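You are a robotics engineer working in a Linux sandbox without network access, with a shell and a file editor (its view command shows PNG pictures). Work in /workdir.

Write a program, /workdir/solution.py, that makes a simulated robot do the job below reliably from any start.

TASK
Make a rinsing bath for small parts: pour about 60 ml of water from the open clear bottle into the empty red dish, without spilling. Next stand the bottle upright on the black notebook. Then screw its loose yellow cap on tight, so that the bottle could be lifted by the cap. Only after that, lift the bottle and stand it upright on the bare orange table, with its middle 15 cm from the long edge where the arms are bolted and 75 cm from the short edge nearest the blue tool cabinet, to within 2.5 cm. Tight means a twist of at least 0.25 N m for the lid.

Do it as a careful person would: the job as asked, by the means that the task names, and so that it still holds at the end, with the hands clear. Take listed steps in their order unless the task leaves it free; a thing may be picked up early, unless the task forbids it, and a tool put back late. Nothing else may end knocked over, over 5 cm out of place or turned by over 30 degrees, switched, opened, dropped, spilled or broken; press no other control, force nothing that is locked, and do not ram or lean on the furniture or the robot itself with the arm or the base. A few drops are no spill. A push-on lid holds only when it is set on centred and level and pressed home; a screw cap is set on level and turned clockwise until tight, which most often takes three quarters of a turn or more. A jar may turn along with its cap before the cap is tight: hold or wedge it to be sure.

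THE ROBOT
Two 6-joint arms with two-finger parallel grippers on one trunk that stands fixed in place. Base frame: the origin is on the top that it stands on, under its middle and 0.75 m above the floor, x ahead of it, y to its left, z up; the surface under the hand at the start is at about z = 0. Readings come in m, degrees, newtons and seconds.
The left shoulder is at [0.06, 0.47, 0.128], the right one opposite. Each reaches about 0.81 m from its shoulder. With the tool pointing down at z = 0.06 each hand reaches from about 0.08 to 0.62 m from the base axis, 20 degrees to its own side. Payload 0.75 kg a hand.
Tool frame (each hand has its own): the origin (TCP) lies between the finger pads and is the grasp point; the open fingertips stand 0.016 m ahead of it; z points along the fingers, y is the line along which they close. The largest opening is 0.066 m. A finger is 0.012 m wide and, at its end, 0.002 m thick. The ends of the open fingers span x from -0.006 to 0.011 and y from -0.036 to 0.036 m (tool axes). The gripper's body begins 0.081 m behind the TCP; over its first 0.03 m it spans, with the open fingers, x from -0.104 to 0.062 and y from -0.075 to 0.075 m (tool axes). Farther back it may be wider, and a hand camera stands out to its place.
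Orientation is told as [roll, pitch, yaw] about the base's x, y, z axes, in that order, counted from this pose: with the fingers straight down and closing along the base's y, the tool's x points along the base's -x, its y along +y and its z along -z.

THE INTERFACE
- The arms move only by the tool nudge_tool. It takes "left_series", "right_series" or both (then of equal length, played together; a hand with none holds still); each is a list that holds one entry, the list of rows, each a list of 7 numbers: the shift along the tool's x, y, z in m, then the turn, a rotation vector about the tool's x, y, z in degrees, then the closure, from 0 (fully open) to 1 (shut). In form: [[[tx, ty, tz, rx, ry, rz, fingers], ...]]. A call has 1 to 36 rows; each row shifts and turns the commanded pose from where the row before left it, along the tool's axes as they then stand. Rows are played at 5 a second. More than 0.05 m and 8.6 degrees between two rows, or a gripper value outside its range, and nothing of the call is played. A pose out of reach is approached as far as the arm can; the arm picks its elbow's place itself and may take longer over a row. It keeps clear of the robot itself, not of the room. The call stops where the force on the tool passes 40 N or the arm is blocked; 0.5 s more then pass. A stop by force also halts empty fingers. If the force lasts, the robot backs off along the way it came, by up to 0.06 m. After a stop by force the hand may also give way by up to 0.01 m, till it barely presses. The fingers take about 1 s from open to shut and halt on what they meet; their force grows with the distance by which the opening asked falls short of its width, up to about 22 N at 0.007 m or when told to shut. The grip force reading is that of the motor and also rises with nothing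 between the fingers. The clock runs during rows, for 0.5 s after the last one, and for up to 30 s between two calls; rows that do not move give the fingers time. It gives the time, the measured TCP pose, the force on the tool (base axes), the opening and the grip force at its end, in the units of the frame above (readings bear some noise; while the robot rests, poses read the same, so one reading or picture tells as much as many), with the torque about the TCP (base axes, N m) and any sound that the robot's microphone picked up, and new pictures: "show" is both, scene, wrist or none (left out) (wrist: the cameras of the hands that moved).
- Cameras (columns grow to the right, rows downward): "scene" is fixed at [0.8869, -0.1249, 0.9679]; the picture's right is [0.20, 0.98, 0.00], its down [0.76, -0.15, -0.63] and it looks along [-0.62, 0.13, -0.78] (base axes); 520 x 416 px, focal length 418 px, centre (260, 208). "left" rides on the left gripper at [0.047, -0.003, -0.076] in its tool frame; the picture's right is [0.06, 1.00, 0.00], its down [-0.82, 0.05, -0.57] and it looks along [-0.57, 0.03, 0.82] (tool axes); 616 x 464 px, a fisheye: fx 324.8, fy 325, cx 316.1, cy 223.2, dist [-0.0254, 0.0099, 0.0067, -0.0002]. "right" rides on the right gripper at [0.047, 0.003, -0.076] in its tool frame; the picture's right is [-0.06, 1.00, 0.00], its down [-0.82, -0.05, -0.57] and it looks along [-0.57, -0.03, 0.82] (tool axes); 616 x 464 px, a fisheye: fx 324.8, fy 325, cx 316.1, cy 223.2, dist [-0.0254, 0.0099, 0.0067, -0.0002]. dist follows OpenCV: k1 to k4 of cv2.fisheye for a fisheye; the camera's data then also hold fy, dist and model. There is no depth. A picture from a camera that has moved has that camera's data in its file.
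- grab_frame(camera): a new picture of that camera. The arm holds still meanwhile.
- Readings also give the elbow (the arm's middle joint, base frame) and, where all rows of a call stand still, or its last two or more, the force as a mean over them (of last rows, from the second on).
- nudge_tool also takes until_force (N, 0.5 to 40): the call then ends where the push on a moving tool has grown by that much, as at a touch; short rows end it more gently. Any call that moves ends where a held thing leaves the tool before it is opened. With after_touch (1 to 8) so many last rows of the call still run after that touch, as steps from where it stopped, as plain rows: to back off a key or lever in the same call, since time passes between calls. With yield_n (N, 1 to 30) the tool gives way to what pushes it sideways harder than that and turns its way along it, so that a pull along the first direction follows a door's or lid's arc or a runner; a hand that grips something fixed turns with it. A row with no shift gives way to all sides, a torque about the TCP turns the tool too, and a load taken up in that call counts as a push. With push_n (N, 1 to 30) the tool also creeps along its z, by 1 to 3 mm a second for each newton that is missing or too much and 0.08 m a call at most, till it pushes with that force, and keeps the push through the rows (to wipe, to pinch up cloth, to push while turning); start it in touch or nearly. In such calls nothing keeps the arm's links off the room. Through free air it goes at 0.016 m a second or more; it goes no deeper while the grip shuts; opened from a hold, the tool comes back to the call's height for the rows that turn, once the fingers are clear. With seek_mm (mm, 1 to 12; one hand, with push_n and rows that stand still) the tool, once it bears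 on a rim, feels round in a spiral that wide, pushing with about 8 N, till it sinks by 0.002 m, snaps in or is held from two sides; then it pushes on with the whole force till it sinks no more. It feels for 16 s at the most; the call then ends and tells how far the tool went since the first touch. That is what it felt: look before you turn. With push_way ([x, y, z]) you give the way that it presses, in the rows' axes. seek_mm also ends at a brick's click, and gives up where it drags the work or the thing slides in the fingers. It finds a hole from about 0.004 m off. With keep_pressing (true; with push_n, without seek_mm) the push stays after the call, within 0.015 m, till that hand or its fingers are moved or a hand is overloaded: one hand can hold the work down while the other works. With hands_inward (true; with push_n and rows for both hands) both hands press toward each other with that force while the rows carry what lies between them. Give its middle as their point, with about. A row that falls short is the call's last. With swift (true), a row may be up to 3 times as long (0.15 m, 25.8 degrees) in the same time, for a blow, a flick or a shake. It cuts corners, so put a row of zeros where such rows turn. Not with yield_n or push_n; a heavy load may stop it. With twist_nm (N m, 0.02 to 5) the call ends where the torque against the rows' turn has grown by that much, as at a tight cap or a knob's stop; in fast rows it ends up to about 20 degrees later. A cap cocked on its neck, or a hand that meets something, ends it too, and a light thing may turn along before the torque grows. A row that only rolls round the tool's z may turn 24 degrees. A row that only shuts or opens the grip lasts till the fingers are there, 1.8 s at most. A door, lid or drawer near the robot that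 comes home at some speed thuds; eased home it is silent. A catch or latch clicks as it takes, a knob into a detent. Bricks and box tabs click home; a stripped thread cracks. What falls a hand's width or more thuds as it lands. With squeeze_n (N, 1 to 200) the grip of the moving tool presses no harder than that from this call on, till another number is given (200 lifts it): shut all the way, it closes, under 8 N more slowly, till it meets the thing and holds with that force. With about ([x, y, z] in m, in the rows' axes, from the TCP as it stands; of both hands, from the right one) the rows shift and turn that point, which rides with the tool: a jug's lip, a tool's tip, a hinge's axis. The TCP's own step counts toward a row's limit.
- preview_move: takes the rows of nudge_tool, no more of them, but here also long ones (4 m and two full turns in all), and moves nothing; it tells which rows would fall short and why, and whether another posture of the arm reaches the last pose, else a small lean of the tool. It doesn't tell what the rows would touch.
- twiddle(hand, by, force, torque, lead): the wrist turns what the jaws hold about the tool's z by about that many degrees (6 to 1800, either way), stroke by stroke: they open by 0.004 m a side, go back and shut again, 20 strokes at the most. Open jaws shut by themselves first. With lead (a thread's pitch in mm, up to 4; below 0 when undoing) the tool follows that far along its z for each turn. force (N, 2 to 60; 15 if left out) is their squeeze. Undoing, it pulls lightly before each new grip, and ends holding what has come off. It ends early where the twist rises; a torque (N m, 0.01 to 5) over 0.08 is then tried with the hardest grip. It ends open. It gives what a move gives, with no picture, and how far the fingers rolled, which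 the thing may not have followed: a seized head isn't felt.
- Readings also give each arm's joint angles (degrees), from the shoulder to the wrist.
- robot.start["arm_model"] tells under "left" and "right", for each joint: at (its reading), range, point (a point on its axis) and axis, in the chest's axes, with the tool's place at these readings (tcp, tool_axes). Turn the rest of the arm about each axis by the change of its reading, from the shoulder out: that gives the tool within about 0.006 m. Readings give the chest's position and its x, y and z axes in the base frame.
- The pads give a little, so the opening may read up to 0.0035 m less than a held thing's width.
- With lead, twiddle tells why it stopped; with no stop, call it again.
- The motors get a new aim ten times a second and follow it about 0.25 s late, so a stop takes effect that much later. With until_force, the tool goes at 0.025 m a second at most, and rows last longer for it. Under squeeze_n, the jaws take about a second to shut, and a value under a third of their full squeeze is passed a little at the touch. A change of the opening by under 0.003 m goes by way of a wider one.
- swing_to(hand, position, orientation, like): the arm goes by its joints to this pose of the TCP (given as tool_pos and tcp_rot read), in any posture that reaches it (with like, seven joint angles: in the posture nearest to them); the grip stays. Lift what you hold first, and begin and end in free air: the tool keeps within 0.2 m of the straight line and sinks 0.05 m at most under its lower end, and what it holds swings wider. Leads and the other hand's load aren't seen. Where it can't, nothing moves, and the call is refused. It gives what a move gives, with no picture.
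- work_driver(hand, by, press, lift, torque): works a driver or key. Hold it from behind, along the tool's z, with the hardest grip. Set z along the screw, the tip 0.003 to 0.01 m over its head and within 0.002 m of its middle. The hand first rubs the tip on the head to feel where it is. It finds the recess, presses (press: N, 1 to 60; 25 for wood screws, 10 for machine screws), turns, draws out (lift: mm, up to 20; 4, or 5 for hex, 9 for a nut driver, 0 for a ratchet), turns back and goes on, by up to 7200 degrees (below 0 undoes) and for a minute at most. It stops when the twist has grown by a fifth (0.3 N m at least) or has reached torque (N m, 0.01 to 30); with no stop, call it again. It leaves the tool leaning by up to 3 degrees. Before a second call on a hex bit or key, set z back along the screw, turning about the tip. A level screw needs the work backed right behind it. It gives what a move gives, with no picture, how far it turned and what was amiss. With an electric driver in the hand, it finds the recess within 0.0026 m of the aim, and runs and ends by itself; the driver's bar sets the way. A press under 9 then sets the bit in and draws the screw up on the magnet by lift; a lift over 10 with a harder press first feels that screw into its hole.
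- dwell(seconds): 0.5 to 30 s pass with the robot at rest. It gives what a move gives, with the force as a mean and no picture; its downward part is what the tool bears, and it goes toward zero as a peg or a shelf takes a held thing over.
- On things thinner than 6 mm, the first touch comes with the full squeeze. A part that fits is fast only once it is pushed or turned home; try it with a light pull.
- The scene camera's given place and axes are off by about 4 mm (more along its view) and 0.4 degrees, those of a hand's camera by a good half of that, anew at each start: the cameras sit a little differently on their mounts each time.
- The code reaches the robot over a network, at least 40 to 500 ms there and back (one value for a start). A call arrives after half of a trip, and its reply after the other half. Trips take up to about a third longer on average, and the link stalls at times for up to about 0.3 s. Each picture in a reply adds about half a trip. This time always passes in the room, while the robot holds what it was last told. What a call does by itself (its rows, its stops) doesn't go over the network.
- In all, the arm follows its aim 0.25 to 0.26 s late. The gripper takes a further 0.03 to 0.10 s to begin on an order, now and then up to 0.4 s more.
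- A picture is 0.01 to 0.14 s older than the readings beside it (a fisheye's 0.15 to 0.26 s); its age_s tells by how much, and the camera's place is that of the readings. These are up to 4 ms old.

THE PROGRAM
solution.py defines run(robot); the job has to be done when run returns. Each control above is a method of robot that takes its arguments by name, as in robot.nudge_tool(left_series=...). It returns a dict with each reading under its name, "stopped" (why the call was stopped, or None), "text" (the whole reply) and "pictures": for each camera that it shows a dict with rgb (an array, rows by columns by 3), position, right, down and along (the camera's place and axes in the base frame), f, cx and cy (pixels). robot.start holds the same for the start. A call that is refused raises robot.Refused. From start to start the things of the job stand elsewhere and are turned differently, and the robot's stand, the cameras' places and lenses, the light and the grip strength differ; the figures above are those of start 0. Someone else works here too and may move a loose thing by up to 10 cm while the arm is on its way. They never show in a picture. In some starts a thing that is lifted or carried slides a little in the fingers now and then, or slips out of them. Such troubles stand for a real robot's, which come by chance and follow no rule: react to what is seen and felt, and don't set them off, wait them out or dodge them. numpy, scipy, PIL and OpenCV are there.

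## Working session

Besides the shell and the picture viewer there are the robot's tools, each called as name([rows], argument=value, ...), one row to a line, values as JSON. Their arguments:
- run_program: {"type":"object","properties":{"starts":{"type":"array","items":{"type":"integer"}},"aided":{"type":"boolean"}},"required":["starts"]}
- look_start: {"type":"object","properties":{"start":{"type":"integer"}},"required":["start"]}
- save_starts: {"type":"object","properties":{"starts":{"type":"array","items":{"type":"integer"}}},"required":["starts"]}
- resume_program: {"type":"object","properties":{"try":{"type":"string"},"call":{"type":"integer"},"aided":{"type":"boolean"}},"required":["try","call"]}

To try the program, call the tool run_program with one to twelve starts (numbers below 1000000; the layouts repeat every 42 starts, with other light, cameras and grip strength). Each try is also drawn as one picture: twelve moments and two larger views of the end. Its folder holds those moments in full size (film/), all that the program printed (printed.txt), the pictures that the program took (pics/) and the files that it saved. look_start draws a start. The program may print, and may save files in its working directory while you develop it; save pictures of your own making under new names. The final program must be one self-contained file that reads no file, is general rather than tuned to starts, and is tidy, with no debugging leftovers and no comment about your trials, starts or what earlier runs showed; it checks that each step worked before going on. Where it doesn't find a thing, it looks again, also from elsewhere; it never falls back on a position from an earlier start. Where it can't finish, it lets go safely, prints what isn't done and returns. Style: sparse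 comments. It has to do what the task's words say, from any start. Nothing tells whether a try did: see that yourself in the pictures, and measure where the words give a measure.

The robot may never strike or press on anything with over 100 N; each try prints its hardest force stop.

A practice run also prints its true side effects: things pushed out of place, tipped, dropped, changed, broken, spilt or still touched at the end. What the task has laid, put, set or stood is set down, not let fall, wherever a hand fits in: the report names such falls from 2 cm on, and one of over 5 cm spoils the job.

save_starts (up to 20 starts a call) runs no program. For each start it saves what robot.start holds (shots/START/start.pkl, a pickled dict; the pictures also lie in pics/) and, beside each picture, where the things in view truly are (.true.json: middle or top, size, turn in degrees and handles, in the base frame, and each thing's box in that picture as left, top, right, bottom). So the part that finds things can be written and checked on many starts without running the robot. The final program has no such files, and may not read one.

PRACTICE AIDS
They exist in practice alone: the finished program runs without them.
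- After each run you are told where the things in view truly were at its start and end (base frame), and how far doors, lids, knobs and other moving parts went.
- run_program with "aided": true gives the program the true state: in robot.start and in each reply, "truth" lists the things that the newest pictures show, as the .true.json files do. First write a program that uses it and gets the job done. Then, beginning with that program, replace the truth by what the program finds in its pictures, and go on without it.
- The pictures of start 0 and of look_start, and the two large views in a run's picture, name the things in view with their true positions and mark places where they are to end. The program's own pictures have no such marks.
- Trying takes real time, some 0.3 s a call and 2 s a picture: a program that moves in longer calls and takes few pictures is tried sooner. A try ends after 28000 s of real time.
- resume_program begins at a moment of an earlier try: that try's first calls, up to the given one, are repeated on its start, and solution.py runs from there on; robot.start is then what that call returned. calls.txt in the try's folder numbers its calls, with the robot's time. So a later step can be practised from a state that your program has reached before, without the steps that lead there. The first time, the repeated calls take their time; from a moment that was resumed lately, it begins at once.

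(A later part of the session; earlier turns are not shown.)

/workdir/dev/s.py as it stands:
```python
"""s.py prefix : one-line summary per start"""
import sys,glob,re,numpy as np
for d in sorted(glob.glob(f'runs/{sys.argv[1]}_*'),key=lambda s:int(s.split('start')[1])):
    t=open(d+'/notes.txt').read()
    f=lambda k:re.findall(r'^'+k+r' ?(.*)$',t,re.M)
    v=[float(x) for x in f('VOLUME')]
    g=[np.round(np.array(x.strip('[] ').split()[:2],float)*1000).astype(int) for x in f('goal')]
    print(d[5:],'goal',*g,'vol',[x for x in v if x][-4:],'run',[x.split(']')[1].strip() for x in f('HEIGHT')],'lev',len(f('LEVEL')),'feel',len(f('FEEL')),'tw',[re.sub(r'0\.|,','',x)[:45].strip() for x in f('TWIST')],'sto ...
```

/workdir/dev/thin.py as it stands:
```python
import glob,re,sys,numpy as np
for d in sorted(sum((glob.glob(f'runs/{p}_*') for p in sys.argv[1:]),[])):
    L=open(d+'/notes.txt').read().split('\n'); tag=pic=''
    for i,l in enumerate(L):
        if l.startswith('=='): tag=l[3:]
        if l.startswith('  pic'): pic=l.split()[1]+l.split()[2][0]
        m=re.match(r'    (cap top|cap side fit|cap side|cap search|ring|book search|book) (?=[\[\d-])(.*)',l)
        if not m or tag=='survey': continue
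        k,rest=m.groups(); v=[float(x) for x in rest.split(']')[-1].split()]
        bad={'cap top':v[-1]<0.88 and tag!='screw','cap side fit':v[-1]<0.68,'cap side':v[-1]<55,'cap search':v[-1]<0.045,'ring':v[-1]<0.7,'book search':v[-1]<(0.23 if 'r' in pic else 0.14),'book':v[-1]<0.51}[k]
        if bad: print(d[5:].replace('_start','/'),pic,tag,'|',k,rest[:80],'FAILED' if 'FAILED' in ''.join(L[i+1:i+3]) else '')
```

run_program(starts=[216,223,224,225,226,227,228,229,230,231,232,233], aided=true)

```text
start 216: the program ran to its end; ended at 588 s after 358 calls; force stops 0; side effects: none; picture: runs/046_start216/film.png
truly, at the start (base frame, m): water bottle middle [0.117, -0.117, 0.107], turned 84.0 degrees; red parts dish middle [0.23, -0.358, 0.023], turned -90.0 degrees; notebook middle [0.469, -0.394, 0.013], turned 23.0 degrees; table front strip top [0.04, 0.15, 0.0], turned -90.0 degrees; front port wheel middle [0.455, 0.376, 0.144], turned to -0.0 degrees (shut 0.0, open 360.0); rear port wheel middle [0.404, -0.09, 0.178], turned to -0.0 degrees (shut 0.0, open 360.0); mouse cord middle [0.387, 0.45, 0.006]; lid middle [0.08, -0.3, 0.007], turned -90.0 degrees; mouse scroll wheel middle [0.365, 0.244, 0.025], turned to 0.0 degrees (shut 0.0, open 360.0); green wire spool middle [0.572, 0.375, 0.056], turned -90.0 degrees; pendant reverse key middle [0.306, 0.741, 0.033], slid to -0.0 (shut 0.0, open 0.002); small cutting mat middle [0.49, -0.276, 0.005], turned -89.0 degrees; computer mouse middle [0.357, 0.213, 0.019], turned -106.0 degrees; pendant power knob middle [0.259, 0.764, 0.037], turned to 0.0 degrees (shut 0.0, open 90.0); pendant spin key middle [0.302, 0.77, 0.033], slid to -0.0 (shut 0.0, open 0.002); radio pendant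 middle [0.327, 0.774, 0.015], turned -82.0 degrees
truly, at the end (base frame, m): water bottle middle [0.05, -0.248, 0.107], turned 25.0 degrees; red parts dish middle [0.23, -0.357, 0.023], turned -90.0 degrees; notebook middle [0.469, -0.393, 0.013], turned 22.0 degrees; table front strip top [0.04, 0.15, 0.0], turned -90.0 degrees; lid middle [0.05, -0.248, 0.21], turned 96.0 degrees; front port wheel middle [0.455, 0.376, 0.144], turned to -0.0 degrees (shut 0.0, open 360.0); rear port wheel middle [0.404, -0.09, 0.178], turned to -0.0 degrees (shut 0.0, open 360.0); mouse cord middle [0.387, 0.45, 0.006]; small cutting mat middle [0.49, -0.276, 0.005], turned -89.0 degrees; green wire spool middle [0.572, 0.375, 0.056], turned -90.0 degrees; computer mouse middle [0.357, 0.213, 0.019], turned -106.0 degrees
truly, parts that move: front port wheel turns from 0 (shut) to 360 (open) degrees: -0 at the start, -0 to -0 on the way, -0 at the end; rear port wheel turns from 0 (shut) to 360 (open) degrees: -0 at the start, -0 to -0 on the way, -0 at the end; mouse scroll wheel turns from 0 (shut) to 360 (open) degrees: 0 at the start, 0 to 0 on the way, 0 at the end; pendant reverse key slides from 0 (shut) to 2 (open) mm: -0 at the start, -0 to -0 on the way, -0 at the end; pendant power knob turns from 0 (shut) to 90 (open) degrees: 0 at the start, 0 to 0 on the way, 0 at the end; pendant spin key slides from 0 (shut) to 2 (open) mm: -0 at the start, -0 to -0 on the way, -0 at the end; pendant forward key slides from 0 (shut) to 2 (open) mm: -0 at the start, -0 to -0 on the way, -0 at the end; drill chuck turns from 0 (shut) to 360 (open) degrees: -0 at the start, -0 to -0 on the way, -0 at the end
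ok 62 -18 0.37

start 223: the program ran to its end; ended at 595 s after 403 calls; force stops 0; side effects: none; picture: runs/046_start223/film.png
truly, at the start (base frame, m): water bottle middle [0.01, -0.17, 0.107], turned 26.0 degrees; red parts dish middle [0.264, -0.432, 0.023], turned 69.0 degrees; notebook middle [0.45, -0.377, 0.013], turned -131.0 degrees; table front strip top [0.04, 0.15, 0.0], turned -90.0 degrees; front port wheel middle [0.455, 0.376, 0.144], turned to -0.0 degrees (shut 0.0, open 360.0); mouse cord middle [0.387, 0.45, 0.006]; rear port wheel middle [0.404, -0.09, 0.178], turned to -0.0 degrees (shut 0.0, open 360.0); small cutting mat middle [0.49, -0.276, 0.005], turned -89.0 degrees; mouse scroll wheel middle [0.365, 0.244, 0.025], turned to 0.0 degrees (shut 0.0, open 360.0); pendant reverse key middle [0.306, 0.741, 0.033], slid to -0.0 (shut 0.0, open 0.002); computer mouse middle [0.357, 0.213, 0.019], turned -106.0 degrees; pendant power knob middle [0.259, 0.764, 0.037], turned to 0.0 degrees (shut 0.0, open 90.0); pendant spin key middle [0.302, 0.77, 0.033], slid to -0.0 (shut 0.0, open 0.002); pliers middle [0.289, -0.678, 0.008], turned -10.0 degrees; lid middle [0.08, -0.3, 0.007], turned -90.0 degrees; radio pendant middle [0.327, 0.774, 0.015], turned -82.0 degrees
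truly, at the end (base frame, m): water bottle middle [0.051, -0.26, 0.107], turned -45.0 degrees; red parts dish middle [0.264, -0.432, 0.023], turned 69.0 degrees; notebook middle [0.451, -0.377, 0.013], turned -131.0 degrees; table front strip top [0.04, 0.15, 0.0], turned -90.0 degrees; mouse cord middle [0.387, 0.45, 0.006]; rear port wheel middle [0.404, -0.09, 0.178], turned to -0.0 degrees (shut 0.0, open 360.0); small cutting mat middle [0.49, -0.276, 0.005], turned -89.0 degrees; lid middle [0.051, -0.26, 0.21], turned 113.0 degrees; mouse scroll wheel middle [0.365, 0.244, 0.025], turned to 0.0 degrees (shut 0.0, open 360.0); computer mouse middle [0.357, 0.213, 0.019], turned -106.0 degrees; large cutting mat middle [0.625, -0.259, 0.002], turned -89.0 degrees; pliers middle [0.289, -0.678, 0.008], turned -10.0 degrees; short cross screwdriver middle [0.696, -0.527, 0.017], turned -3.0 degrees; medium flat screwdriver middle [0.709, -0.557, 0.017], turned -3.0 degrees
truly, parts that move: front port wheel turns from 0 (shut) to 360 (open) degrees: -0 at the start, -0 to -0 on the way, -0 at the end; rear port wheel turns from 0 (shut) to 360 (open) degrees: -0 at the start, -0 to -0 on the way, -0 at the end; mouse scroll wheel turns from 0 (shut) to 360 (open) degrees: 0 at the start, 0 to 0 on the way, 0 at the end; pendant reverse key slides from 0 (shut) to 2 (open) mm: -0 at the start, -0 to -0 on the way, -0 at the end; pendant power knob turns from 0 (shut) to 90 (open) degrees: 0 at the start, 0 to 0 on the way, 0 at the end; pendant spin key slides from 0 (shut) to 2 (open) mm: -0 at the start, -0 to -0 on the way, -0 at the end; pendant forward key slides from 0 (shut) to 2 (open) mm: -0 at the start, -0 to -0 on the way, -0 at the end; drill chuck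 turns from 0 (shut) to 360 (open) degrees: -0 at the start, -0 to -0 on the way, -0 at the end
* take bottle the bottle has slid in the fingers
* take bottle the bottle has slid in the fingers
ok 60 -18 0.36

start 224: the program ran to its end; ended at 443 s after 320 calls; force stops 0; side effects: none; picture: runs/046_start224/film.png
truly, at the start (base frame, m): water bottle middle [0.016, -0.162, 0.107], turned -5.0 degrees; red parts dish middle [0.18, -0.308, 0.023], turned -90.0 degrees; notebook middle [0.354, -0.34, 0.013], turned 43.0 degrees; table front strip top [-0.01, 0.2, 0.0], turned -90.0 degrees; front port wheel middle [0.405, 0.426, 0.144], turned to -0.0 degrees (shut 0.0, open 360.0); mouse cord middle [0.337, 0.5, 0.006]; mouse scroll wheel middle [0.316, 0.294, 0.025], turned to 0.0 degrees (shut 0.0, open 360.0); green wire spool middle [0.522, 0.425, 0.056], turned -90.0 degrees; computer mouse middle [0.307, 0.263, 0.019], turned -106.0 degrees; pliers middle [0.239, -0.628, 0.008], turned -10.0 degrees; small cutting mat middle [0.44, -0.226, 0.005], turned -89.0 degrees; marker pen middle [0.22, -0.705, 0.009], turned -6.0 degrees; battery pack middle [0.42, -0.72, 0.024], turned -80.0 degrees; short cross screwdriver middle [0.646, -0.477, 0.017], turned -3.0 degrees; rear port wheel middle [0.354, -0.04, 0.178], turned to -0.0 degrees (shut 0.0, open 360.0); pendant reverse key middle [0.256, 0.791, 0.033], slid to -0.0 (shut 0.0, open 0.002)
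truly, at the end (base frame, m): water bottle middle [0.0, -0.193, 0.107], turned -83.0 degrees; red parts dish middle [0.18, -0.307, 0.023], turned -90.0 degrees; notebook middle [0.355, -0.34, 0.013], turned 43.0 degrees; table front strip top [-0.01, 0.2, 0.0], turned -90.0 degrees; front port wheel middle [0.405, 0.426, 0.144], turned to -0.0 degrees (shut 0.0, open 360.0); mouse cord middle [0.337, 0.5, 0.006]; mouse scroll wheel middle [0.316, 0.294, 0.025], turned to 0.0 degrees (shut 0.0, open 360.0); green wire spool middle [0.522, 0.425, 0.056], turned -90.0 degrees; computer mouse middle [0.307, 0.263, 0.019], turned -106.0 degrees; pliers middle [0.239, -0.628, 0.008], turned -10.0 degrees; lid middle [0.0, -0.193, 0.21], turned 92.0 degrees; small cutting mat middle [0.44, -0.226, 0.005], turned -89.0 degrees; marker pen middle [0.22, -0.705, 0.009], turned -6.0 degrees; rear port wheel middle [0.354, -0.04, 0.178], turned to -0.0 degrees (shut 0.0, open 360.0); battery pack middle [0.42, -0.72, 0.024], turned -80.0 degrees; short cross screwdriver middle [0.646, -0.477, 0.017], turned -3.0 degrees
truly, parts that move: front port wheel turns from 0 (shut) to 360 (open) degrees: -0 at the start, -0 to -0 on the way, -0 at the end; mouse scroll wheel turns from 0 (shut) to 360 (open) degrees: 0 at the start, 0 to 0 on the way, 0 at the end; rear port wheel turns from 0 (shut) to 360 (open) degrees: -0 at the start, -0 to -0 on the way, -0 at the end; pendant reverse key slides from 0 (shut) to 2 (open) mm: -0 at the start, -0 to -0 on the way, -0 at the end; red stop button slides from 0 (shut) to 6 (open) mm: 0 at the start, 0 to 0 on the way, 0 at the end
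ok 58 -18 0.39

start 225: the program ran to its end; ended at 669 s after 442 calls; force stops 0; side effects: none; picture: runs/046_start225/film.png
truly, at the start (base frame, m): water bottle middle [0.056, -0.183, 0.107], turned -171.0 degrees; red parts dish middle [0.23, -0.357, 0.023], turned -90.0 degrees; notebook middle [0.434, -0.368, 0.013], turned 43.0 degrees; table front strip top [0.04, 0.15, 0.0], turned -90.0 degrees; front port wheel middle [0.455, 0.376, 0.144], turned to -0.0 degrees (shut 0.0, open 360.0); rear port wheel middle [0.404, -0.09, 0.178], turned to -0.0 degrees (shut 0.0, open 360.0); mouse cord middle [0.387, 0.45, 0.006]; lid middle [0.08, -0.3, 0.007], turned -90.0 degrees; small cutting mat middle [0.49, -0.276, 0.005], turned -89.0 degrees; mouse scroll wheel middle [0.365, 0.244, 0.025], turned to 0.0 degrees (shut 0.0, open 360.0); pendant reverse key middle [0.306, 0.741, 0.033], slid to -0.0 (shut 0.0, open 0.002); computer mouse middle [0.357, 0.213, 0.019], turned -106.0 degrees; pendant power knob middle [0.258, 0.764, 0.037], turned to 0.0 degrees (shut 0.0, open 90.0); pendant spin key middle [0.302, 0.77, 0.033], slid to -0.0 (shut 0.0, open 0.002); radio pendant middle [0.327, 0.774, 0.015], turned -82.0 degrees; pendant forward key middle [0.298, 0.8, 0.033], slid to -0.0 (shut 0.0, open 0.002)
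truly, at the end (base frame, m): water bottle middle [0.054, -0.257, 0.107], turned 79.0 degrees; red parts dish middle [0.23, -0.357, 0.023], turned -90.0 degrees; notebook middle [0.434, -0.368, 0.013], turned 43.0 degrees; table front strip top [0.04, 0.15, 0.0], turned -90.0 degrees; lid middle [0.054, -0.257, 0.21], turned 82.0 degrees; front port wheel middle [0.455, 0.376, 0.144], turned to -0.0 degrees (shut 0.0, open 360.0); rear port wheel middle [0.404, -0.09, 0.178], turned to -0.0 degrees (shut 0.0, open 360.0); mouse cord middle [0.387, 0.45, 0.006]; small cutting mat middle [0.49, -0.276, 0.005], turned -89.0 degrees; computer mouse middle [0.357, 0.213, 0.019], turned -106.0 degrees
truly, parts that move: front port wheel turns from 0 (shut) to 360 (open) degrees: -0 at the start, -0 to -0 on the way, -0 at the end; rear port wheel turns from 0 (shut) to 360 (open) degrees: -0 at the start, -0 to -0 on the way, -0 at the end; mouse scroll wheel turns from 0 (shut) to 360 (open) degrees: 0 at the start, 0 to 0 on the way, 0 at the end; pendant reverse key slides from 0 (shut) to 2 (open) mm: -0 at the start, -0 to -0 on the way, -0 at the end; pendant power knob turns from 0 (shut) to 90 (open) degrees: 0 at the start, 0 to 0 on the way, 0 at the end; pendant spin key slides from 0 (shut) to 2 (open) mm: -0 at the start, -0 to -0 on the way, -0 at the end; pendant forward key slides from 0 (shut) to 2 (open) mm: -0 at the start, -0 to -0 on the way, -0 at the end; red stop button slides from 0 (shut) to 6 (open) mm: 0 at the start, 0 to 0 on the way, 0 at the end
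* take bottle the bottle has slid in the fingers
ok 56 -18 0.36

start 226: the program ran to its end; ended at 505 s after 351 calls; force stops 1, the hardest at 40 N; side effects: none; picture: runs/046_start226/film.png
truly, at the start (base frame, m): water bottle middle [0.112, -0.069, 0.107], turned 135.0 degrees; red parts dish middle [0.23, -0.358, 0.023], turned -90.0 degrees; notebook middle [0.483, -0.304, 0.013], turned 147.0 degrees; table front strip top [0.04, 0.15, 0.0], turned -90.0 degrees; front port wheel middle [0.455, 0.376, 0.144], turned to -0.0 degrees (shut 0.0, open 360.0); rear port wheel middle [0.404, -0.09, 0.178], turned to -0.0 degrees (shut 0.0, open 360.0); mouse cord middle [0.387, 0.45, 0.006]; lid middle [0.08, -0.3, 0.007], turned -90.0 degrees; mouse scroll wheel middle [0.365, 0.244, 0.025], turned to 0.0 degrees (shut 0.0, open 360.0); green wire spool middle [0.572, 0.375, 0.056], turned -90.0 degrees; pendant reverse key middle [0.306, 0.741, 0.033], slid to -0.0 (shut 0.0, open 0.002); computer mouse middle [0.357, 0.213, 0.019], turned -106.0 degrees; small cutting mat middle [0.49, -0.276, 0.005], turned -89.0 degrees; pendant power knob middle [0.259, 0.764, 0.037], turned to 0.0 degrees (shut 0.0, open 90.0); pendant spin key middle [0.302, 0.77, 0.033], slid to -0.0 (shut 0.0, open 0.002); radio pendant middle [0.327, 0.774, 0.015], turned -82.0 degrees
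truly, at the end (base frame, m): water bottle middle [0.054, -0.255, 0.107], turned 74.0 degrees; red parts dish middle [0.23, -0.357, 0.023], turned -90.0 degrees; notebook middle [0.483, -0.303, 0.013], turned 147.0 degrees; table front strip top [0.04, 0.15, 0.0], turned -90.0 degrees; lid middle [0.054, -0.255, 0.21], turned 107.0 degrees; front port wheel middle [0.455, 0.376, 0.144], turned to -0.0 degrees (shut 0.0, open 360.0); rear port wheel middle [0.404, -0.09, 0.178], turned to -0.0 degrees (shut 0.0, open 360.0); mouse cord middle [0.387, 0.45, 0.006]; green wire spool middle [0.572, 0.375, 0.056], turned -90.0 degrees; small cutting mat middle [0.49, -0.276, 0.005], turned -89.0 degrees; computer mouse middle [0.357, 0.213, 0.019], turned -106.0 degrees
truly, parts that move: front port wheel turns from 0 (shut) to 360 (open) degrees: -0 at the start, -0 to -0 on the way, -0 at the end; rear port wheel turns from 0 (shut) to 360 (open) degrees: -0 at the start, -0 to -0 on the way, -0 at the end; mouse scroll wheel turns from 0 (shut) to 360 (open) degrees: 0 at the start, 0 to 0 on the way, 0 at the end; pendant reverse key slides from 0 (shut) to 2 (open) mm: -0 at the start, -0 to -0 on the way, -0 at the end; pendant power knob turns from 0 (shut) to 90 (open) degrees: 0 at the start, 0 to 0 on the way, 0 at the end; pendant spin key slides from 0 (shut) to 2 (open) mm: -0 at the start, -0 to -0 on the way, -0 at the end; drill chuck turns from 0 (shut) to 360 (open) degrees: -0 at the start, -0 to -0 on the way, -0 at the end; red stop button slides from 0 (shut) to 6 (open) mm: 0 at the start, 0 to 0 on the way, 0 at the end
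ok 60 20 0.345

start 227: the program ran to its end; ended at 522 s after 383 calls; force stops 0; side effects: none; picture: runs/046_start227/film.png
truly, at the start (base frame, m): water bottle middle [0.137, -0.12, 0.107], turned -21.0 degrees; red parts dish middle [0.23, -0.358, 0.023], turned -90.0 degrees; notebook middle [0.447, -0.344, 0.013], turned -97.0 degrees; table front strip top [0.04, 0.15, 0.0], turned -90.0 degrees; front port wheel middle [0.455, 0.376, 0.144], turned to -0.0 degrees (shut 0.0, open 360.0); mouse cord middle [0.387, 0.45, 0.006]; small cutting mat middle [0.49, -0.276, 0.005], turned -89.0 degrees; mouse scroll wheel middle [0.365, 0.244, 0.025], turned to 0.0 degrees (shut 0.0, open 360.0); rear port wheel middle [0.404, -0.09, 0.178], turned to -0.0 degrees (shut 0.0, open 360.0); green wire spool middle [0.572, 0.375, 0.056], turned -90.0 degrees; pendant reverse key middle [0.306, 0.741, 0.033], slid to -0.0 (shut 0.0, open 0.002); pliers middle [0.289, -0.678, 0.008], turned -10.0 degrees; computer mouse middle [0.357, 0.213, 0.019], turned -106.0 degrees; pendant power knob middle [0.259, 0.764, 0.037], turned to 0.0 degrees (shut 0.0, open 90.0); pendant spin key middle [0.302, 0.77, 0.033], slid to -0.0 (shut 0.0, open 0.002); short cross screwdriver middle [0.696, -0.527, 0.017], turned -3.0 degrees
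truly, at the end (base frame, m): water bottle middle [0.046, -0.25, 0.107], turned -118.0 degrees; red parts dish middle [0.23, -0.357, 0.023], turned -90.0 degrees; notebook middle [0.448, -0.343, 0.013], turned -98.0 degrees; table front strip top [0.04, 0.15, 0.0], turned -90.0 degrees; front port wheel middle [0.455, 0.376, 0.144], turned to -0.0 degrees (shut 0.0, open 360.0); mouse cord middle [0.387, 0.45, 0.006]; rear port wheel middle [0.404, -0.09, 0.178], turned to -0.0 degrees (shut 0.0, open 360.0); small cutting mat middle [0.49, -0.276, 0.005], turned -89.0 degrees; mouse scroll wheel middle [0.365, 0.244, 0.025], turned to 0.0 degrees (shut 0.0, open 360.0); lid middle [0.046, -0.25, 0.21], turned 69.0 degrees; green wire spool middle [0.572, 0.375, 0.056], turned -90.0 degrees; computer mouse middle [0.357, 0.213, 0.019], turned -106.0 degrees; pliers middle [0.289, -0.678, 0.008], turned -10.0 degrees; short cross screwdriver middle [0.696, -0.527, 0.017], turned -3.0 degrees; medium flat screwdriver middle [0.709, -0.557, 0.017], turned -3.0 degrees; large cutting mat middle [0.625, -0.259, 0.002], turned -89.0 degrees
truly, parts that move: front port wheel turns from 0 (shut) to 360 (open) degrees: -0 at the start, -0 to -0 on the way, -0 at the end; mouse scroll wheel turns from 0 (shut) to 360 (open) degrees: 0 at the start, 0 to 0 on the way, 0 at the end; rear port wheel turns from 0 (shut) to 360 (open) degrees: -0 at the start, -0 to -0 on the way, -0 at the end; pendant reverse key slides from 0 (shut) to 2 (open) mm: -0 at the start, -0 to -0 on the way, -0 at the end; pendant power knob turns from 0 (shut) to 90 (open) degrees: 0 at the start, 0 to 0 on the way, 0 at the end; pendant spin key slides from 0 (shut) to 2 (open) mm: -0 at the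 start, -0 to -0 on the way, -0 at the end; pendant forward key slides from 0 (shut) to 2 (open) mm: -0 at the start, -0 to -0 on the way, -0 at the end; drill chuck turns from 0 (shut) to 360 (open) degrees: -0 at the start, -0 to -0 on the way, -0 at the end
ok 65 20 0.325

start 228: the program ran to its end; ended at 584 s after 401 calls; force stops 0; side effects: none; picture: runs/046_start228/film.png
truly, at the start (base frame, m): water bottle middle [0.048, -0.128, 0.107], turned -82.0 degrees; red parts dish middle [0.18, -0.308, 0.023], turned -90.0 degrees; notebook middle [0.38, -0.338, 0.013], turned 59.0 degrees; table front strip top [-0.01, 0.2, 0.0], turned -90.0 degrees; front port wheel middle [0.405, 0.426, 0.144], turned to -0.0 degrees (shut 0.0, open 360.0); mouse cord middle [0.337, 0.5, 0.006]; mouse scroll wheel middle [0.316, 0.294, 0.025], turned to 0.0 degrees (shut 0.0, open 360.0); pliers middle [0.239, -0.628, 0.008], turned -10.0 degrees; computer mouse middle [0.307, 0.263, 0.019], turned -106.0 degrees; battery pack middle [0.42, -0.72, 0.024], turned -80.0 degrees; marker pen middle [0.22, -0.705, 0.009], turned -6.0 degrees; short cross screwdriver middle [0.646, -0.477, 0.017], turned -3.0 degrees; medium flat screwdriver middle [0.659, -0.507, 0.017], turned -3.0 degrees; small cutting mat middle [0.44, -0.226, 0.005], turned -89.0 degrees; spool half middle [0.481, 0.235, 0.015], turned -90.0 degrees; pendant reverse key middle [0.256, 0.791, 0.033], slid to -0.0 (shut 0.0, open 0.002)
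truly, at the end (base frame, m): water bottle middle [0.004, -0.201, 0.107], turned -115.0 degrees; red parts dish middle [0.18, -0.307, 0.023], turned -90.0 degrees; notebook middle [0.38, -0.338, 0.013], turned 59.0 degrees; table front strip top [-0.01, 0.2, 0.0], turned -90.0 degrees; front port wheel middle [0.405, 0.426, 0.144], turned to -0.0 degrees (shut 0.0, open 360.0); mouse cord middle [0.337, 0.5, 0.006]; pliers middle [0.239, -0.628, 0.008], turned -10.0 degrees; computer mouse middle [0.307, 0.263, 0.019], turned -106.0 degrees; battery pack middle [0.42, -0.72, 0.024], turned -80.0 degrees; marker pen middle [0.22, -0.705, 0.009], turned -6.0 degrees; short cross screwdriver middle [0.646, -0.477, 0.017], turned -3.0 degrees; medium flat screwdriver middle [0.659, -0.507, 0.017], turned -3.0 degrees; small cutting mat middle [0.44, -0.226, 0.005], turned -89.0 degrees; spool half middle [0.481, 0.235, 0.015], turned -90.0 degrees; lid middle [0.004, -0.201, 0.21], turned 136.0 degrees
truly, parts that move: front port wheel turns from 0 (shut) to 360 (open) degrees: -0 at the start, -0 to -0 on the way, -0 at the end; mouse scroll wheel turns from 0 (shut) to 360 (open) degrees: 0 at the start, 0 to 0 on the way, 0 at the end; pendant reverse key slides from 0 (shut) to 2 (open) mm: -0 at the start, -0 to -0 on the way, -0 at the end; rear port wheel turns from 0 (shut) to 360 (open) degrees: -0 at the start, -0 to -0 on the way, -0 at the end; red stop button slides from 0 (shut) to 6 (open) mm: 0 at the start, 0 to 0 on the way, 0 at the end
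* take bottle the bottle has slid in the fingers
ok 59 -18 0.345

start 229: the program ran to its end; ended at 546 s after 309 calls; force stops 0; side effects: none; picture: runs/046_start229/film.png
truly, at the start (base frame, m): water bottle middle [0.03, -0.136, 0.107], turned 58.0 degrees; red parts dish middle [0.237, -0.363, 0.023], turned 86.0 degrees; notebook middle [0.408, -0.241, 0.013], turned 69.0 degrees; table front strip top [0.04, 0.2, 0.0], turned -90.0 degrees; front port wheel middle [0.455, 0.426, 0.144], turned to -0.0 degrees (shut 0.0, open 360.0); rear port wheel middle [0.404, -0.04, 0.178], turned to -0.0 degrees (shut 0.0, open 360.0); mouse cord middle [0.387, 0.5, 0.006]; mouse scroll wheel middle [0.365, 0.294, 0.025], turned to 0.0 degrees (shut 0.0, open 360.0); computer mouse middle [0.357, 0.263, 0.019], turned -106.0 degrees; lid middle [0.08, -0.25, 0.007], turned -90.0 degrees; green wire spool middle [0.572, 0.425, 0.056], turned -90.0 degrees; small cutting mat middle [0.49, -0.226, 0.005], turned -89.0 degrees; pendant reverse key middle [0.306, 0.791, 0.033], slid to -0.0 (shut 0.0, open 0.002)
truly, at the end (base frame, m): water bottle middle [0.051, -0.2, 0.107], turned -35.0 degrees; red parts dish middle [0.237, -0.363, 0.023], turned 86.0 degrees; notebook middle [0.408, -0.24, 0.013], turned 69.0 degrees; table front strip top [0.04, 0.2, 0.0], turned -90.0 degrees; front port wheel middle [0.455, 0.426, 0.144], turned to -0.0 degrees (shut 0.0, open 360.0); lid middle [0.051, -0.2, 0.21], turned 89.0 degrees; rear port wheel middle [0.404, -0.04, 0.178], turned to -0.0 degrees (shut 0.0, open 360.0); mouse cord middle [0.387, 0.5, 0.006]; mouse scroll wheel middle [0.365, 0.294, 0.025], turned to 0.0 degrees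 (shut 0.0, open 360.0); computer mouse middle [0.357, 0.263, 0.019], turned -106.0 degrees; small cutting mat middle [0.49, -0.226, 0.005], turned -89.0 degrees; green wire spool middle [0.572, 0.425, 0.056], turned -90.0 degrees; pliers middle [0.29, -0.628, 0.008], turned -10.0 degrees
truly, parts that move: front port wheel turns from 0 (shut) to 360 (open) degrees: -0 at the start, -0 to -0 on the way, -0 at the end; rear port wheel turns from 0 (shut) to 360 (open) degrees: -0 at the start, -0 to -0 on the way, -0 at the end; mouse scroll wheel turns from 0 (shut) to 360 (open) degrees: 0 at the start, 0 to 0 on the way, 0 at the end; pendant reverse key slides from 0 (shut) to 2 (open) mm: -0 at the start, -0 to -0 on the way, -0 at the end; battery isolator knob turns from 0 (shut) to 90 (open) degrees: 90 at the start, 90 to 90 on the way, 90 at the end; red stop button slides from 0 (shut) to 6 (open) mm: 0 at the start, 0 to 0 on the way, 0 at the end
ok 56 -18 0.395

start 230: the program ran to its end; ended at 500 s after 348 calls; force stops 0; side effects: none; picture: runs/046_start230/film.png
truly, at the start (base frame, m): water bottle middle [0.041, -0.103, 0.107], turned -51.0 degrees; red parts dish middle [0.18, -0.308, 0.023], turned -90.0 degrees; notebook middle [0.341, -0.371, 0.013], turned -105.0 degrees; table front strip top [-0.01, 0.2, 0.0], turned -90.0 degrees; front port wheel middle [0.405, 0.426, 0.144], turned to -0.0 degrees (shut 0.0, open 360.0); mouse cord middle [0.337, 0.5, 0.006]; mouse scroll wheel middle [0.316, 0.294, 0.025], turned to 0.0 degrees (shut 0.0, open 360.0); green wire spool middle [0.522, 0.425, 0.056], turned -90.0 degrees; pliers middle [0.239, -0.628, 0.008], turned -10.0 degrees; computer mouse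 middle [0.307, 0.263, 0.019], turned -106.0 degrees; small cutting mat middle [0.44, -0.226, 0.005], turned -89.0 degrees; marker pen middle [0.22, -0.705, 0.009], turned -6.0 degrees; battery pack middle [0.42, -0.72, 0.024], turned -80.0 degrees; short cross screwdriver middle [0.646, -0.477, 0.017], turned -3.0 degrees; medium flat screwdriver middle [0.659, -0.507, 0.017], turned -3.0 degrees; rear port wheel middle [0.354, -0.04, 0.178], turned to -0.0 degrees (shut 0.0, open 360.0)
truly, at the end (base frame, m): water bottle middle [0.003, -0.203, 0.107], turned -129.0 degrees; red parts dish middle [0.181, -0.308, 0.023], turned -90.0 degrees; notebook middle [0.342, -0.371, 0.013], turned -105.0 degrees; table front strip top [-0.01, 0.2, 0.0], turned -90.0 degrees; front port wheel middle [0.405, 0.426, 0.144], turned to -0.0 degrees (shut 0.0, open 360.0); mouse cord middle [0.337, 0.5, 0.006]; green wire spool middle [0.522, 0.425, 0.056], turned -90.0 degrees; pliers middle [0.239, -0.628, 0.008], turned -10.0 degrees; computer mouse middle [0.307, 0.263, 0.019], turned -106.0 degrees; lid middle [0.003, -0.203, 0.21], turned 102.0 degrees; small cutting mat middle [0.44, -0.226, 0.005], turned -89.0 degrees; marker pen middle [0.22, -0.705, 0.009], turned -6.0 degrees; battery pack middle [0.42, -0.72, 0.024], turned -80.0 degrees; short cross screwdriver middle [0.646, -0.477, 0.017], turned -3.0 degrees; medium flat screwdriver middle [0.66, -0.507, 0.017], turned -3.0 degrees; rear port wheel middle [0.354, -0.04, 0.178], turned to -0.0 degrees (shut 0.0, open 360.0)
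truly, parts that move: front port wheel turns from 0 (shut) to 360 (open) degrees: -0 at the start, -0 to -0 on the way, -0 at the end; mouse scroll wheel turns from 0 (shut) to 360 (open) degrees: 0 at the start, 0 to 0 on the way, 0 at the end; rear port wheel turns from 0 (shut) to 360 (open) degrees: -0 at the start, -0 to -0 on the way, -0 at the end; pendant reverse key slides from 0 (shut) to 2 (open) mm: -0 at the start, -0 to -0 on the way, -0 at the end; red stop button slides from 0 (shut) to 6 (open) mm: 0 at the start, 0 to 0 on the way, 0 at the end
ok 57 -18 0.34

start 231: the program ran to its end; ended at 473 s after 326 calls; force stops 0; side effects: none; picture: runs/046_start231/film.png
truly, at the start (base frame, m): water bottle middle [0.128, -0.108, 0.107], turned -29.0 degrees; red parts dish middle [0.262, -0.302, 0.023], turned 41.0 degrees; notebook middle [0.465, -0.299, 0.013], turned 76.0 degrees; table front strip top [0.04, 0.15, 0.0], turned -90.0 degrees; front port wheel middle [0.455, 0.376, 0.144], turned to -0.0 degrees (shut 0.0, open 360.0); rear port wheel middle [0.404, -0.09, 0.178], turned to -0.0 degrees (shut 0.0, open 360.0); mouse cord middle [0.387, 0.45, 0.006]; mouse scroll wheel middle [0.365, 0.244, 0.025], turned to 0.0 degrees (shut 0.0, open 360.0); lid middle [0.08, -0.3, 0.007], turned -90.0 degrees; green wire spool middle [0.572, 0.375, 0.056], turned -90.0 degrees; small cutting mat middle [0.49, -0.276, 0.005], turned -89.0 degrees; pendant reverse key middle [0.306, 0.741, 0.033], slid to -0.0 (shut 0.0, open 0.002); computer mouse middle [0.357, 0.213, 0.019], turned -106.0 degrees; pendant power knob middle [0.258, 0.764, 0.037], turned to 0.0 degrees (shut 0.0, open 90.0); pendant spin key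 middle [0.302, 0.77, 0.033], slid to -0.0 (shut 0.0, open 0.002)
truly, at the end (base frame, m): water bottle middle [0.053, -0.257, 0.107], turned -106.0 degrees; red parts dish middle [0.262, -0.302, 0.023], turned 41.0 degrees; notebook middle [0.466, -0.298, 0.013], turned 76.0 degrees; table front strip top [0.04, 0.15, 0.0], turned -90.0 degrees; front port wheel middle [0.455, 0.376, 0.144], turned to -0.0 degrees (shut 0.0, open 360.0); lid middle [0.053, -0.257, 0.21], turned 88.0 degrees; rear port wheel middle [0.404, -0.09, 0.178], turned to -0.0 degrees (shut 0.0, open 360.0); mouse cord middle [0.387, 0.45, 0.006]; green wire spool middle [0.572, 0.375, 0.056], turned -90.0 degrees; small cutting mat middle [0.49, -0.276, 0.005], turned -89.0 degrees; computer mouse middle [0.357, 0.213, 0.019], turned -106.0 degrees
truly, parts that move: front port wheel turns from 0 (shut) to 360 (open) degrees: -0 at the start, -0 to -0 on the way, -0 at the end; rear port wheel turns from 0 (shut) to 360 (open) degrees: -0 at the start, -0 to -0 on the way, -0 at the end; mouse scroll wheel turns from 0 (shut) to 360 (open) degrees: 0 at the start, 0 to 0 on the way, 0 at the end; pendant reverse key slides from 0 (shut) to 2 (open) mm: -0 at the start, -0 to -0 on the way, -0 at the end; pendant power knob turns from 0 (shut) to 90 (open) degrees: 0 at the start, 0 to 0 on the way, 0 at the end; pendant spin key slides from 0 (shut) to 2 (open) mm: -0 at the start, -0 to -0 on the way, -0 at the end; drill chuck turns from 0 (shut) to 360 (open) degrees: -0 at the start, -0 to -0 on the way, -0 at the end; red stop button slides from 0 (shut) to 6 (open) mm: 0 at the start, 0 to 0 on the way, 0 at the end
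ok 60 -18 0.355

start 232: the program ran to its end; ended at 479 s after 366 calls; force stops 0; side effects: none; picture: runs/046_start232/film.png
truly, at the start (base frame, m): water bottle middle [0.088, -0.109, 0.107], turned -167.0 degrees; red parts dish middle [0.18, -0.308, 0.023], turned -90.0 degrees; notebook middle [0.398, -0.226, 0.013], turned 29.0 degrees; front port wheel middle [0.405, 0.426, 0.144], turned to -0.0 degrees (shut 0.0, open 360.0); mouse cord middle [0.337, 0.5, 0.006]; mouse scroll wheel middle [0.316, 0.294, 0.025], turned to 0.0 degrees (shut 0.0, open 360.0); rear port wheel middle [0.354, -0.04, 0.178], turned to -0.0 degrees (shut 0.0, open 360.0); computer mouse middle [0.307, 0.263, 0.019], turned -106.0 degrees; small cutting mat middle [0.44, -0.226, 0.005], turned -89.0 degrees; lid middle [0.03, -0.25, 0.007], turned -90.0 degrees; spool half middle [0.481, 0.235, 0.015], turned -90.0 degrees; pendant reverse key middle [0.256, 0.791, 0.033], slid to -0.0 (shut 0.0, open 0.002)
truly, at the end (base frame, m): water bottle middle [0.0, -0.198, 0.107], turned 124.0 degrees; red parts dish middle [0.18, -0.307, 0.023], turned -90.0 degrees; notebook middle [0.399, -0.226, 0.013], turned 29.0 degrees; table front strip top [-0.01, 0.2, 0.0], turned -90.0 degrees; front port wheel middle [0.405, 0.426, 0.144], turned to -0.0 degrees (shut 0.0, open 360.0); lid middle [0.0, -0.198, 0.21], turned 95.0 degrees; mouse cord middle [0.337, 0.5, 0.006]; rear port wheel middle [0.354, -0.04, 0.178], turned to -0.0 degrees (shut 0.0, open 360.0); computer mouse middle [0.307, 0.263, 0.019], turned -106.0 degrees; small cutting mat middle [0.44, -0.226, 0.005], turned -89.0 degrees; spool half middle [0.481, 0.235, 0.015],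 turned -90.0 degrees
truly, parts that move: front port wheel turns from 0 (shut) to 360 (open) degrees: -0 at the start, -0 to -0 on the way, -0 at the end; mouse scroll wheel turns from 0 (shut) to 360 (open) degrees: 0 at the start, 0 to 0 on the way, 0 at the end; rear port wheel turns from 0 (shut) to 360 (open) degrees: -0 at the start, -0 to -0 on the way, -0 at the end; pendant reverse key slides from 0 (shut) to 2 (open) mm: -0 at the start, -0 to -0 on the way, -0 at the end; battery isolator knob turns from 0 (shut) to 90 (open) degrees: 90 at the start, 90 to 90 on the way, 90 at the end; drill chuck turns from 0 (shut) to 360 (open) degrees: -0 at the start, -0 to -0 on the way, -0 at the end; red stop button slides from 0 (shut) to 6 (open) mm: 0 at the start, 0 to 0 on the way, 0 at the end
* take bottle the bottle is not where it was seen
ok 62 -18 0.335

start 233: the program ran to its end; ended at 509 s after 364 calls; force stops 0; side effects: none; picture: runs/046_start233/film.png
truly, at the start (base frame, m): water bottle middle [0.079, -0.112, 0.107], turned -24.0 degrees; red parts dish middle [0.209, -0.242, 0.023], turned -99.0 degrees; notebook middle [0.38, -0.31, 0.013], turned -143.0 degrees; table front strip top [-0.01, 0.2, 0.0], turned -90.0 degrees; front port wheel middle [0.405, 0.426, 0.144], turned to -0.0 degrees (shut 0.0, open 360.0); mouse cord middle [0.337, 0.5, 0.006]; mouse scroll wheel middle [0.315, 0.294, 0.025], turned to 0.0 degrees (shut 0.0, open 360.0); green wire spool middle [0.522, 0.425, 0.056], turned -90.0 degrees; computer mouse middle [0.307, 0.263, 0.019], turned -106.0 degrees; rear port wheel middle [0.354, -0.04, 0.178], turned to -0.0 degrees (shut 0.0, open 360.0); small cutting mat middle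 [0.44, -0.226, 0.005], turned -89.0 degrees; pliers middle [0.24, -0.628, 0.008], turned -10.0 degrees; lid middle [0.03, -0.25, 0.007], turned -90.0 degrees; pendant reverse key middle [0.256, 0.791, 0.033], slid to -0.0 (shut 0.0, open 0.002); spool half middle [0.481, 0.235, 0.015], turned -90.0 degrees; marker pen middle [0.22, -0.705, 0.009], turned -6.0 degrees
truly, at the end (base frame, m): water bottle middle [0.004, -0.2, 0.107], turned -111.0 degrees; red parts dish middle [0.209, -0.242, 0.023], turned -99.0 degrees; notebook middle [0.38, -0.309, 0.013], turned -143.0 degrees; table front strip top [-0.01, 0.2, 0.0], turned -90.0 degrees; front port wheel middle [0.405, 0.426, 0.144], turned to -0.0 degrees (shut 0.0, open 360.0); mouse cord middle [0.337, 0.5, 0.006]; lid middle [0.004, -0.2, 0.21], turned 82.0 degrees; mouse scroll wheel middle [0.315, 0.294, 0.025], turned to 0.0 degrees (shut 0.0, open 360.0); green wire spool middle [0.522, 0.425, 0.056], turned -90.0 degrees; rear port wheel middle [0.354, -0.04, 0.178], turned to -0.0 degrees (shut 0.0, open 360.0); computer mouse middle [0.307, 0.263, 0.019], turned -106.0 degrees; small cutting mat middle [0.44, -0.226, 0.005], turned -89.0 degrees; pliers middle [0.24, -0.628, 0.008], turned -10.0 degrees; spool half middle [0.481, 0.235, 0.015], turned -90.0 degrees
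truly, parts that move: front port wheel turns from 0 (shut) to 360 (open) degrees: -0 at the start, -0 to -0 on the way, -0 at the end; mouse scroll wheel turns from 0 (shut) to 360 (open) degrees: 0 at the start, 0 to 0 on the way, 0 at the end; rear port wheel turns from 0 (shut) to 360 (open) degrees: -0 at the start, -0 to -0 on the way, -0 at the end; pendant reverse key slides from 0 (shut) to 2 (open) mm: -0 at the start, -0 to -0 on the way, -0 at the end; red stop button slides from 0 (shut) to 6 (open) mm: 0 at the start, 0 to 0 on the way, 0 at the end; battery isolator knob turns from 0 (shut) to 90 (open) degrees: 90 at the start, 90 to 90 on the way, 90 at the end
ok 63 -18 0.34
```

```bash
cd /workdir; python dev/s.py 046; python dev/thin.py 046; grep -v "^  \. " runs/046_start232/notes.txt | grep -B12 -A22 "^FAILED" | cut -c1-170
```

```text
046_start216 goal [  48 -251] vol [19.0, 27.4, 54.3, 61.7] run ['2.0 0.22'] lev 1 feel 12 tw ['-18 [39 35 33 36]'] stops 0
046_start223 goal [  36 -256] vol [34.2, 47.4, 53.2, 59.7] run ['2.6 0.04'] lev 0 feel 9 tw ['-18 [34 31 35 37]'] stops 0
046_start224 goal [   4 -199] vol [38.8, 43.6, 57.7] run ['3.9 0.14'] lev 0 feel 18 tw ['-18 [4 37 41 36]'] stops 0
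046_start225 goal [  42 -252] vol [34.7, 46.3, 53.1, 56.2] run ['2.8 0.07'] lev 1 feel 13 tw ['-18 [29 4 32 4]'] stops 0
046_start226 goal [  40 -251] vol [30.7, 47.6, 50.7, 59.9] run ['4.1 0.12'] lev 0 feel 14 tw ['-18 []', '20 [34 35 26 32]'] stops 2
046_start227 goal [  49 -255] vol [28.3, 52.8, 54.8, 64.7] run ['2.7 0.13'] lev 1 feel 11 tw ['-18 [34 27 29 35]', '20 [3 35 29 28]'] stops 0
046_start228 goal [  -6 -200] vol [16.3, 41.1, 51.8, 58.7] run ['2.8 0.2'] lev 1 feel 19 tw ['-18 [34 35 31 33]'] stops 0
046_start229 goal [  48 -200] vol [24.5, 43.0, 56.2] run ['3.6 0.17'] lev 0 feel 15 tw ['-18 [31 39 37 42]'] stops 0
046_start230 goal [   1 -203] vol [30.0, 47.6, 57.1] run ['3.6 0.19'] lev 1 feel 10 tw ['-18 [29 33 35 3]'] stops 0
046_start231 goal [  50 -252] vol [28.1, 50.2, 54.8, 60.1] run ['2.9 0.05'] lev 0 feel 9 tw ['-18 [36 32 35 36]'] stops 0
046_start232 goal [   8 -203] vol [16.6, 34.7, 62.1] run ['4.9 0.08'] lev 1 feel 14 tw ['-18 [34 33 32 33]'] stops 0
046_start233 goal [  -9 -200] vol [50.9, 53.3, 55.2, 62.6] run ['3.8 0.19'] lev 0 feel 13 tw ['-18 [36 31 28 4]'] stops 0
046/226 10l sight | book search [ 0.4509 -0.249   0.019 ] 146.99023374120205 0.09 
046/226 38r locate notebook | book search [ 0.4669 -0.297   0.019 ] 156 0.21 
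046/228 60r on neck | ring [ 0.3804 -0.3331  0.2214] 0.21 0.0 
046/232 33l notebook | book [ 0.4115 -0.2311  0.0039  0.      0.     28.1409] 0.89 0.5 
046/232 65r take bottle | cap side fit [-0.0093  0.0068  0.004 ] 0.67 
046/232 65r take bottle | cap side fit [-0.      0.0064  0.0047] 0.44 FAILED
UP
== locate cap
  pic 64 right ('bottle', [0.416, -0.244, 0.125], 57.0, 0) ('lid', [0.416, -0.244, 0.229], 27.0, 0)
    cap search [ 0.4244 -0.2459  0.2225] 0.06
    cap top [ 0.4269 -0.247   0.2258] 0.51 1.0
on book [ 0.008  -0.0185  0.2035]
== take bottle
  pic 65 right ('bottle', [0.416, -0.244, 0.125], 57.0, 0) ('lid', [0.416, -0.244, 0.229], 27.0, 0)
    cap side [0.01  0.008 0.006] 132.01
    cap side fit [-0.0093  0.0068  0.004 ] 0.67
    cap side [-0.     0.006  0.006] 126.51
    cap side fit [-0.      0.0064  0.0047] 0.44
FAILED the bottle is not where it was seen
  pic 66 right ('bottle', [0.416, -0.244, 0.125], 57.0, 0) ('lid', [0.416, -0.244, 0.229], 27.0, 0)
== recover
== locate cap
  pic 67 right ('bottle', [0.416, -0.244, 0.125], 57.0, 0) ('lid', [0.416, -0.244, 0.229], 27.0, 0)
    cap search [ 0.4352 -0.2405  0.2225] 0.06
    cap top [ 0.4297 -0.2464  0.2275] 0.5 1.0
on book [ 0.015  -0.0191  0.2035]
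== take bottle
  pic 68 right ('bottle', [0.416, -0.244, 0.125], 57.0, 0) ('lid', [0.416, -0.244, 0.229], 27.0, 0)
    cap side [-0.002  0.012  0.006] 135.5
    cap side fit [-0.014   0.0119  0.0049] 0.7
  pic 69 right ('bottle', [0.416, -0.244, 0.125], 57.0, 0) ('lid', [0.416, -0.244, 0.229], 27.0, 0)
    cap side [0.01  0.    0.008] 136.1
    cap side fit [ 0.0006 -0.0003  0.0072] 0.86
  pic 70 right ('bottle', [0.415, -0.243, 0.125], 57.0, 0) ('lid', [0.415, -0.244, 0.229], 28.0, 0)
  pic 71 right ('bottle', [0.411, -0.244, 0.135], 57.0, 3) ('lid', [0.416, -0.243, 0.238], 28.0, 3)
    hold 0.9 height 86.0 depth 0.0 pitch 20.0
  pic 72 right ('bottle', [0.415, -0.244, 0.198], 57.0, 3) ('lid', [0.42, -0.242, 0.302], 28.0, 3)
    hold 0.79 height 86.0 depth 0.0 pitch 20.0
== carry
  pic 73 right ('bottle', [0.0, -0.206, 0.194], 127.0, 2) ('lid', [0.004, -0.206, 0.297], 98.0, 2)
    hold 0.81 height 92.0 depth 0.0 pitch 22.0
```

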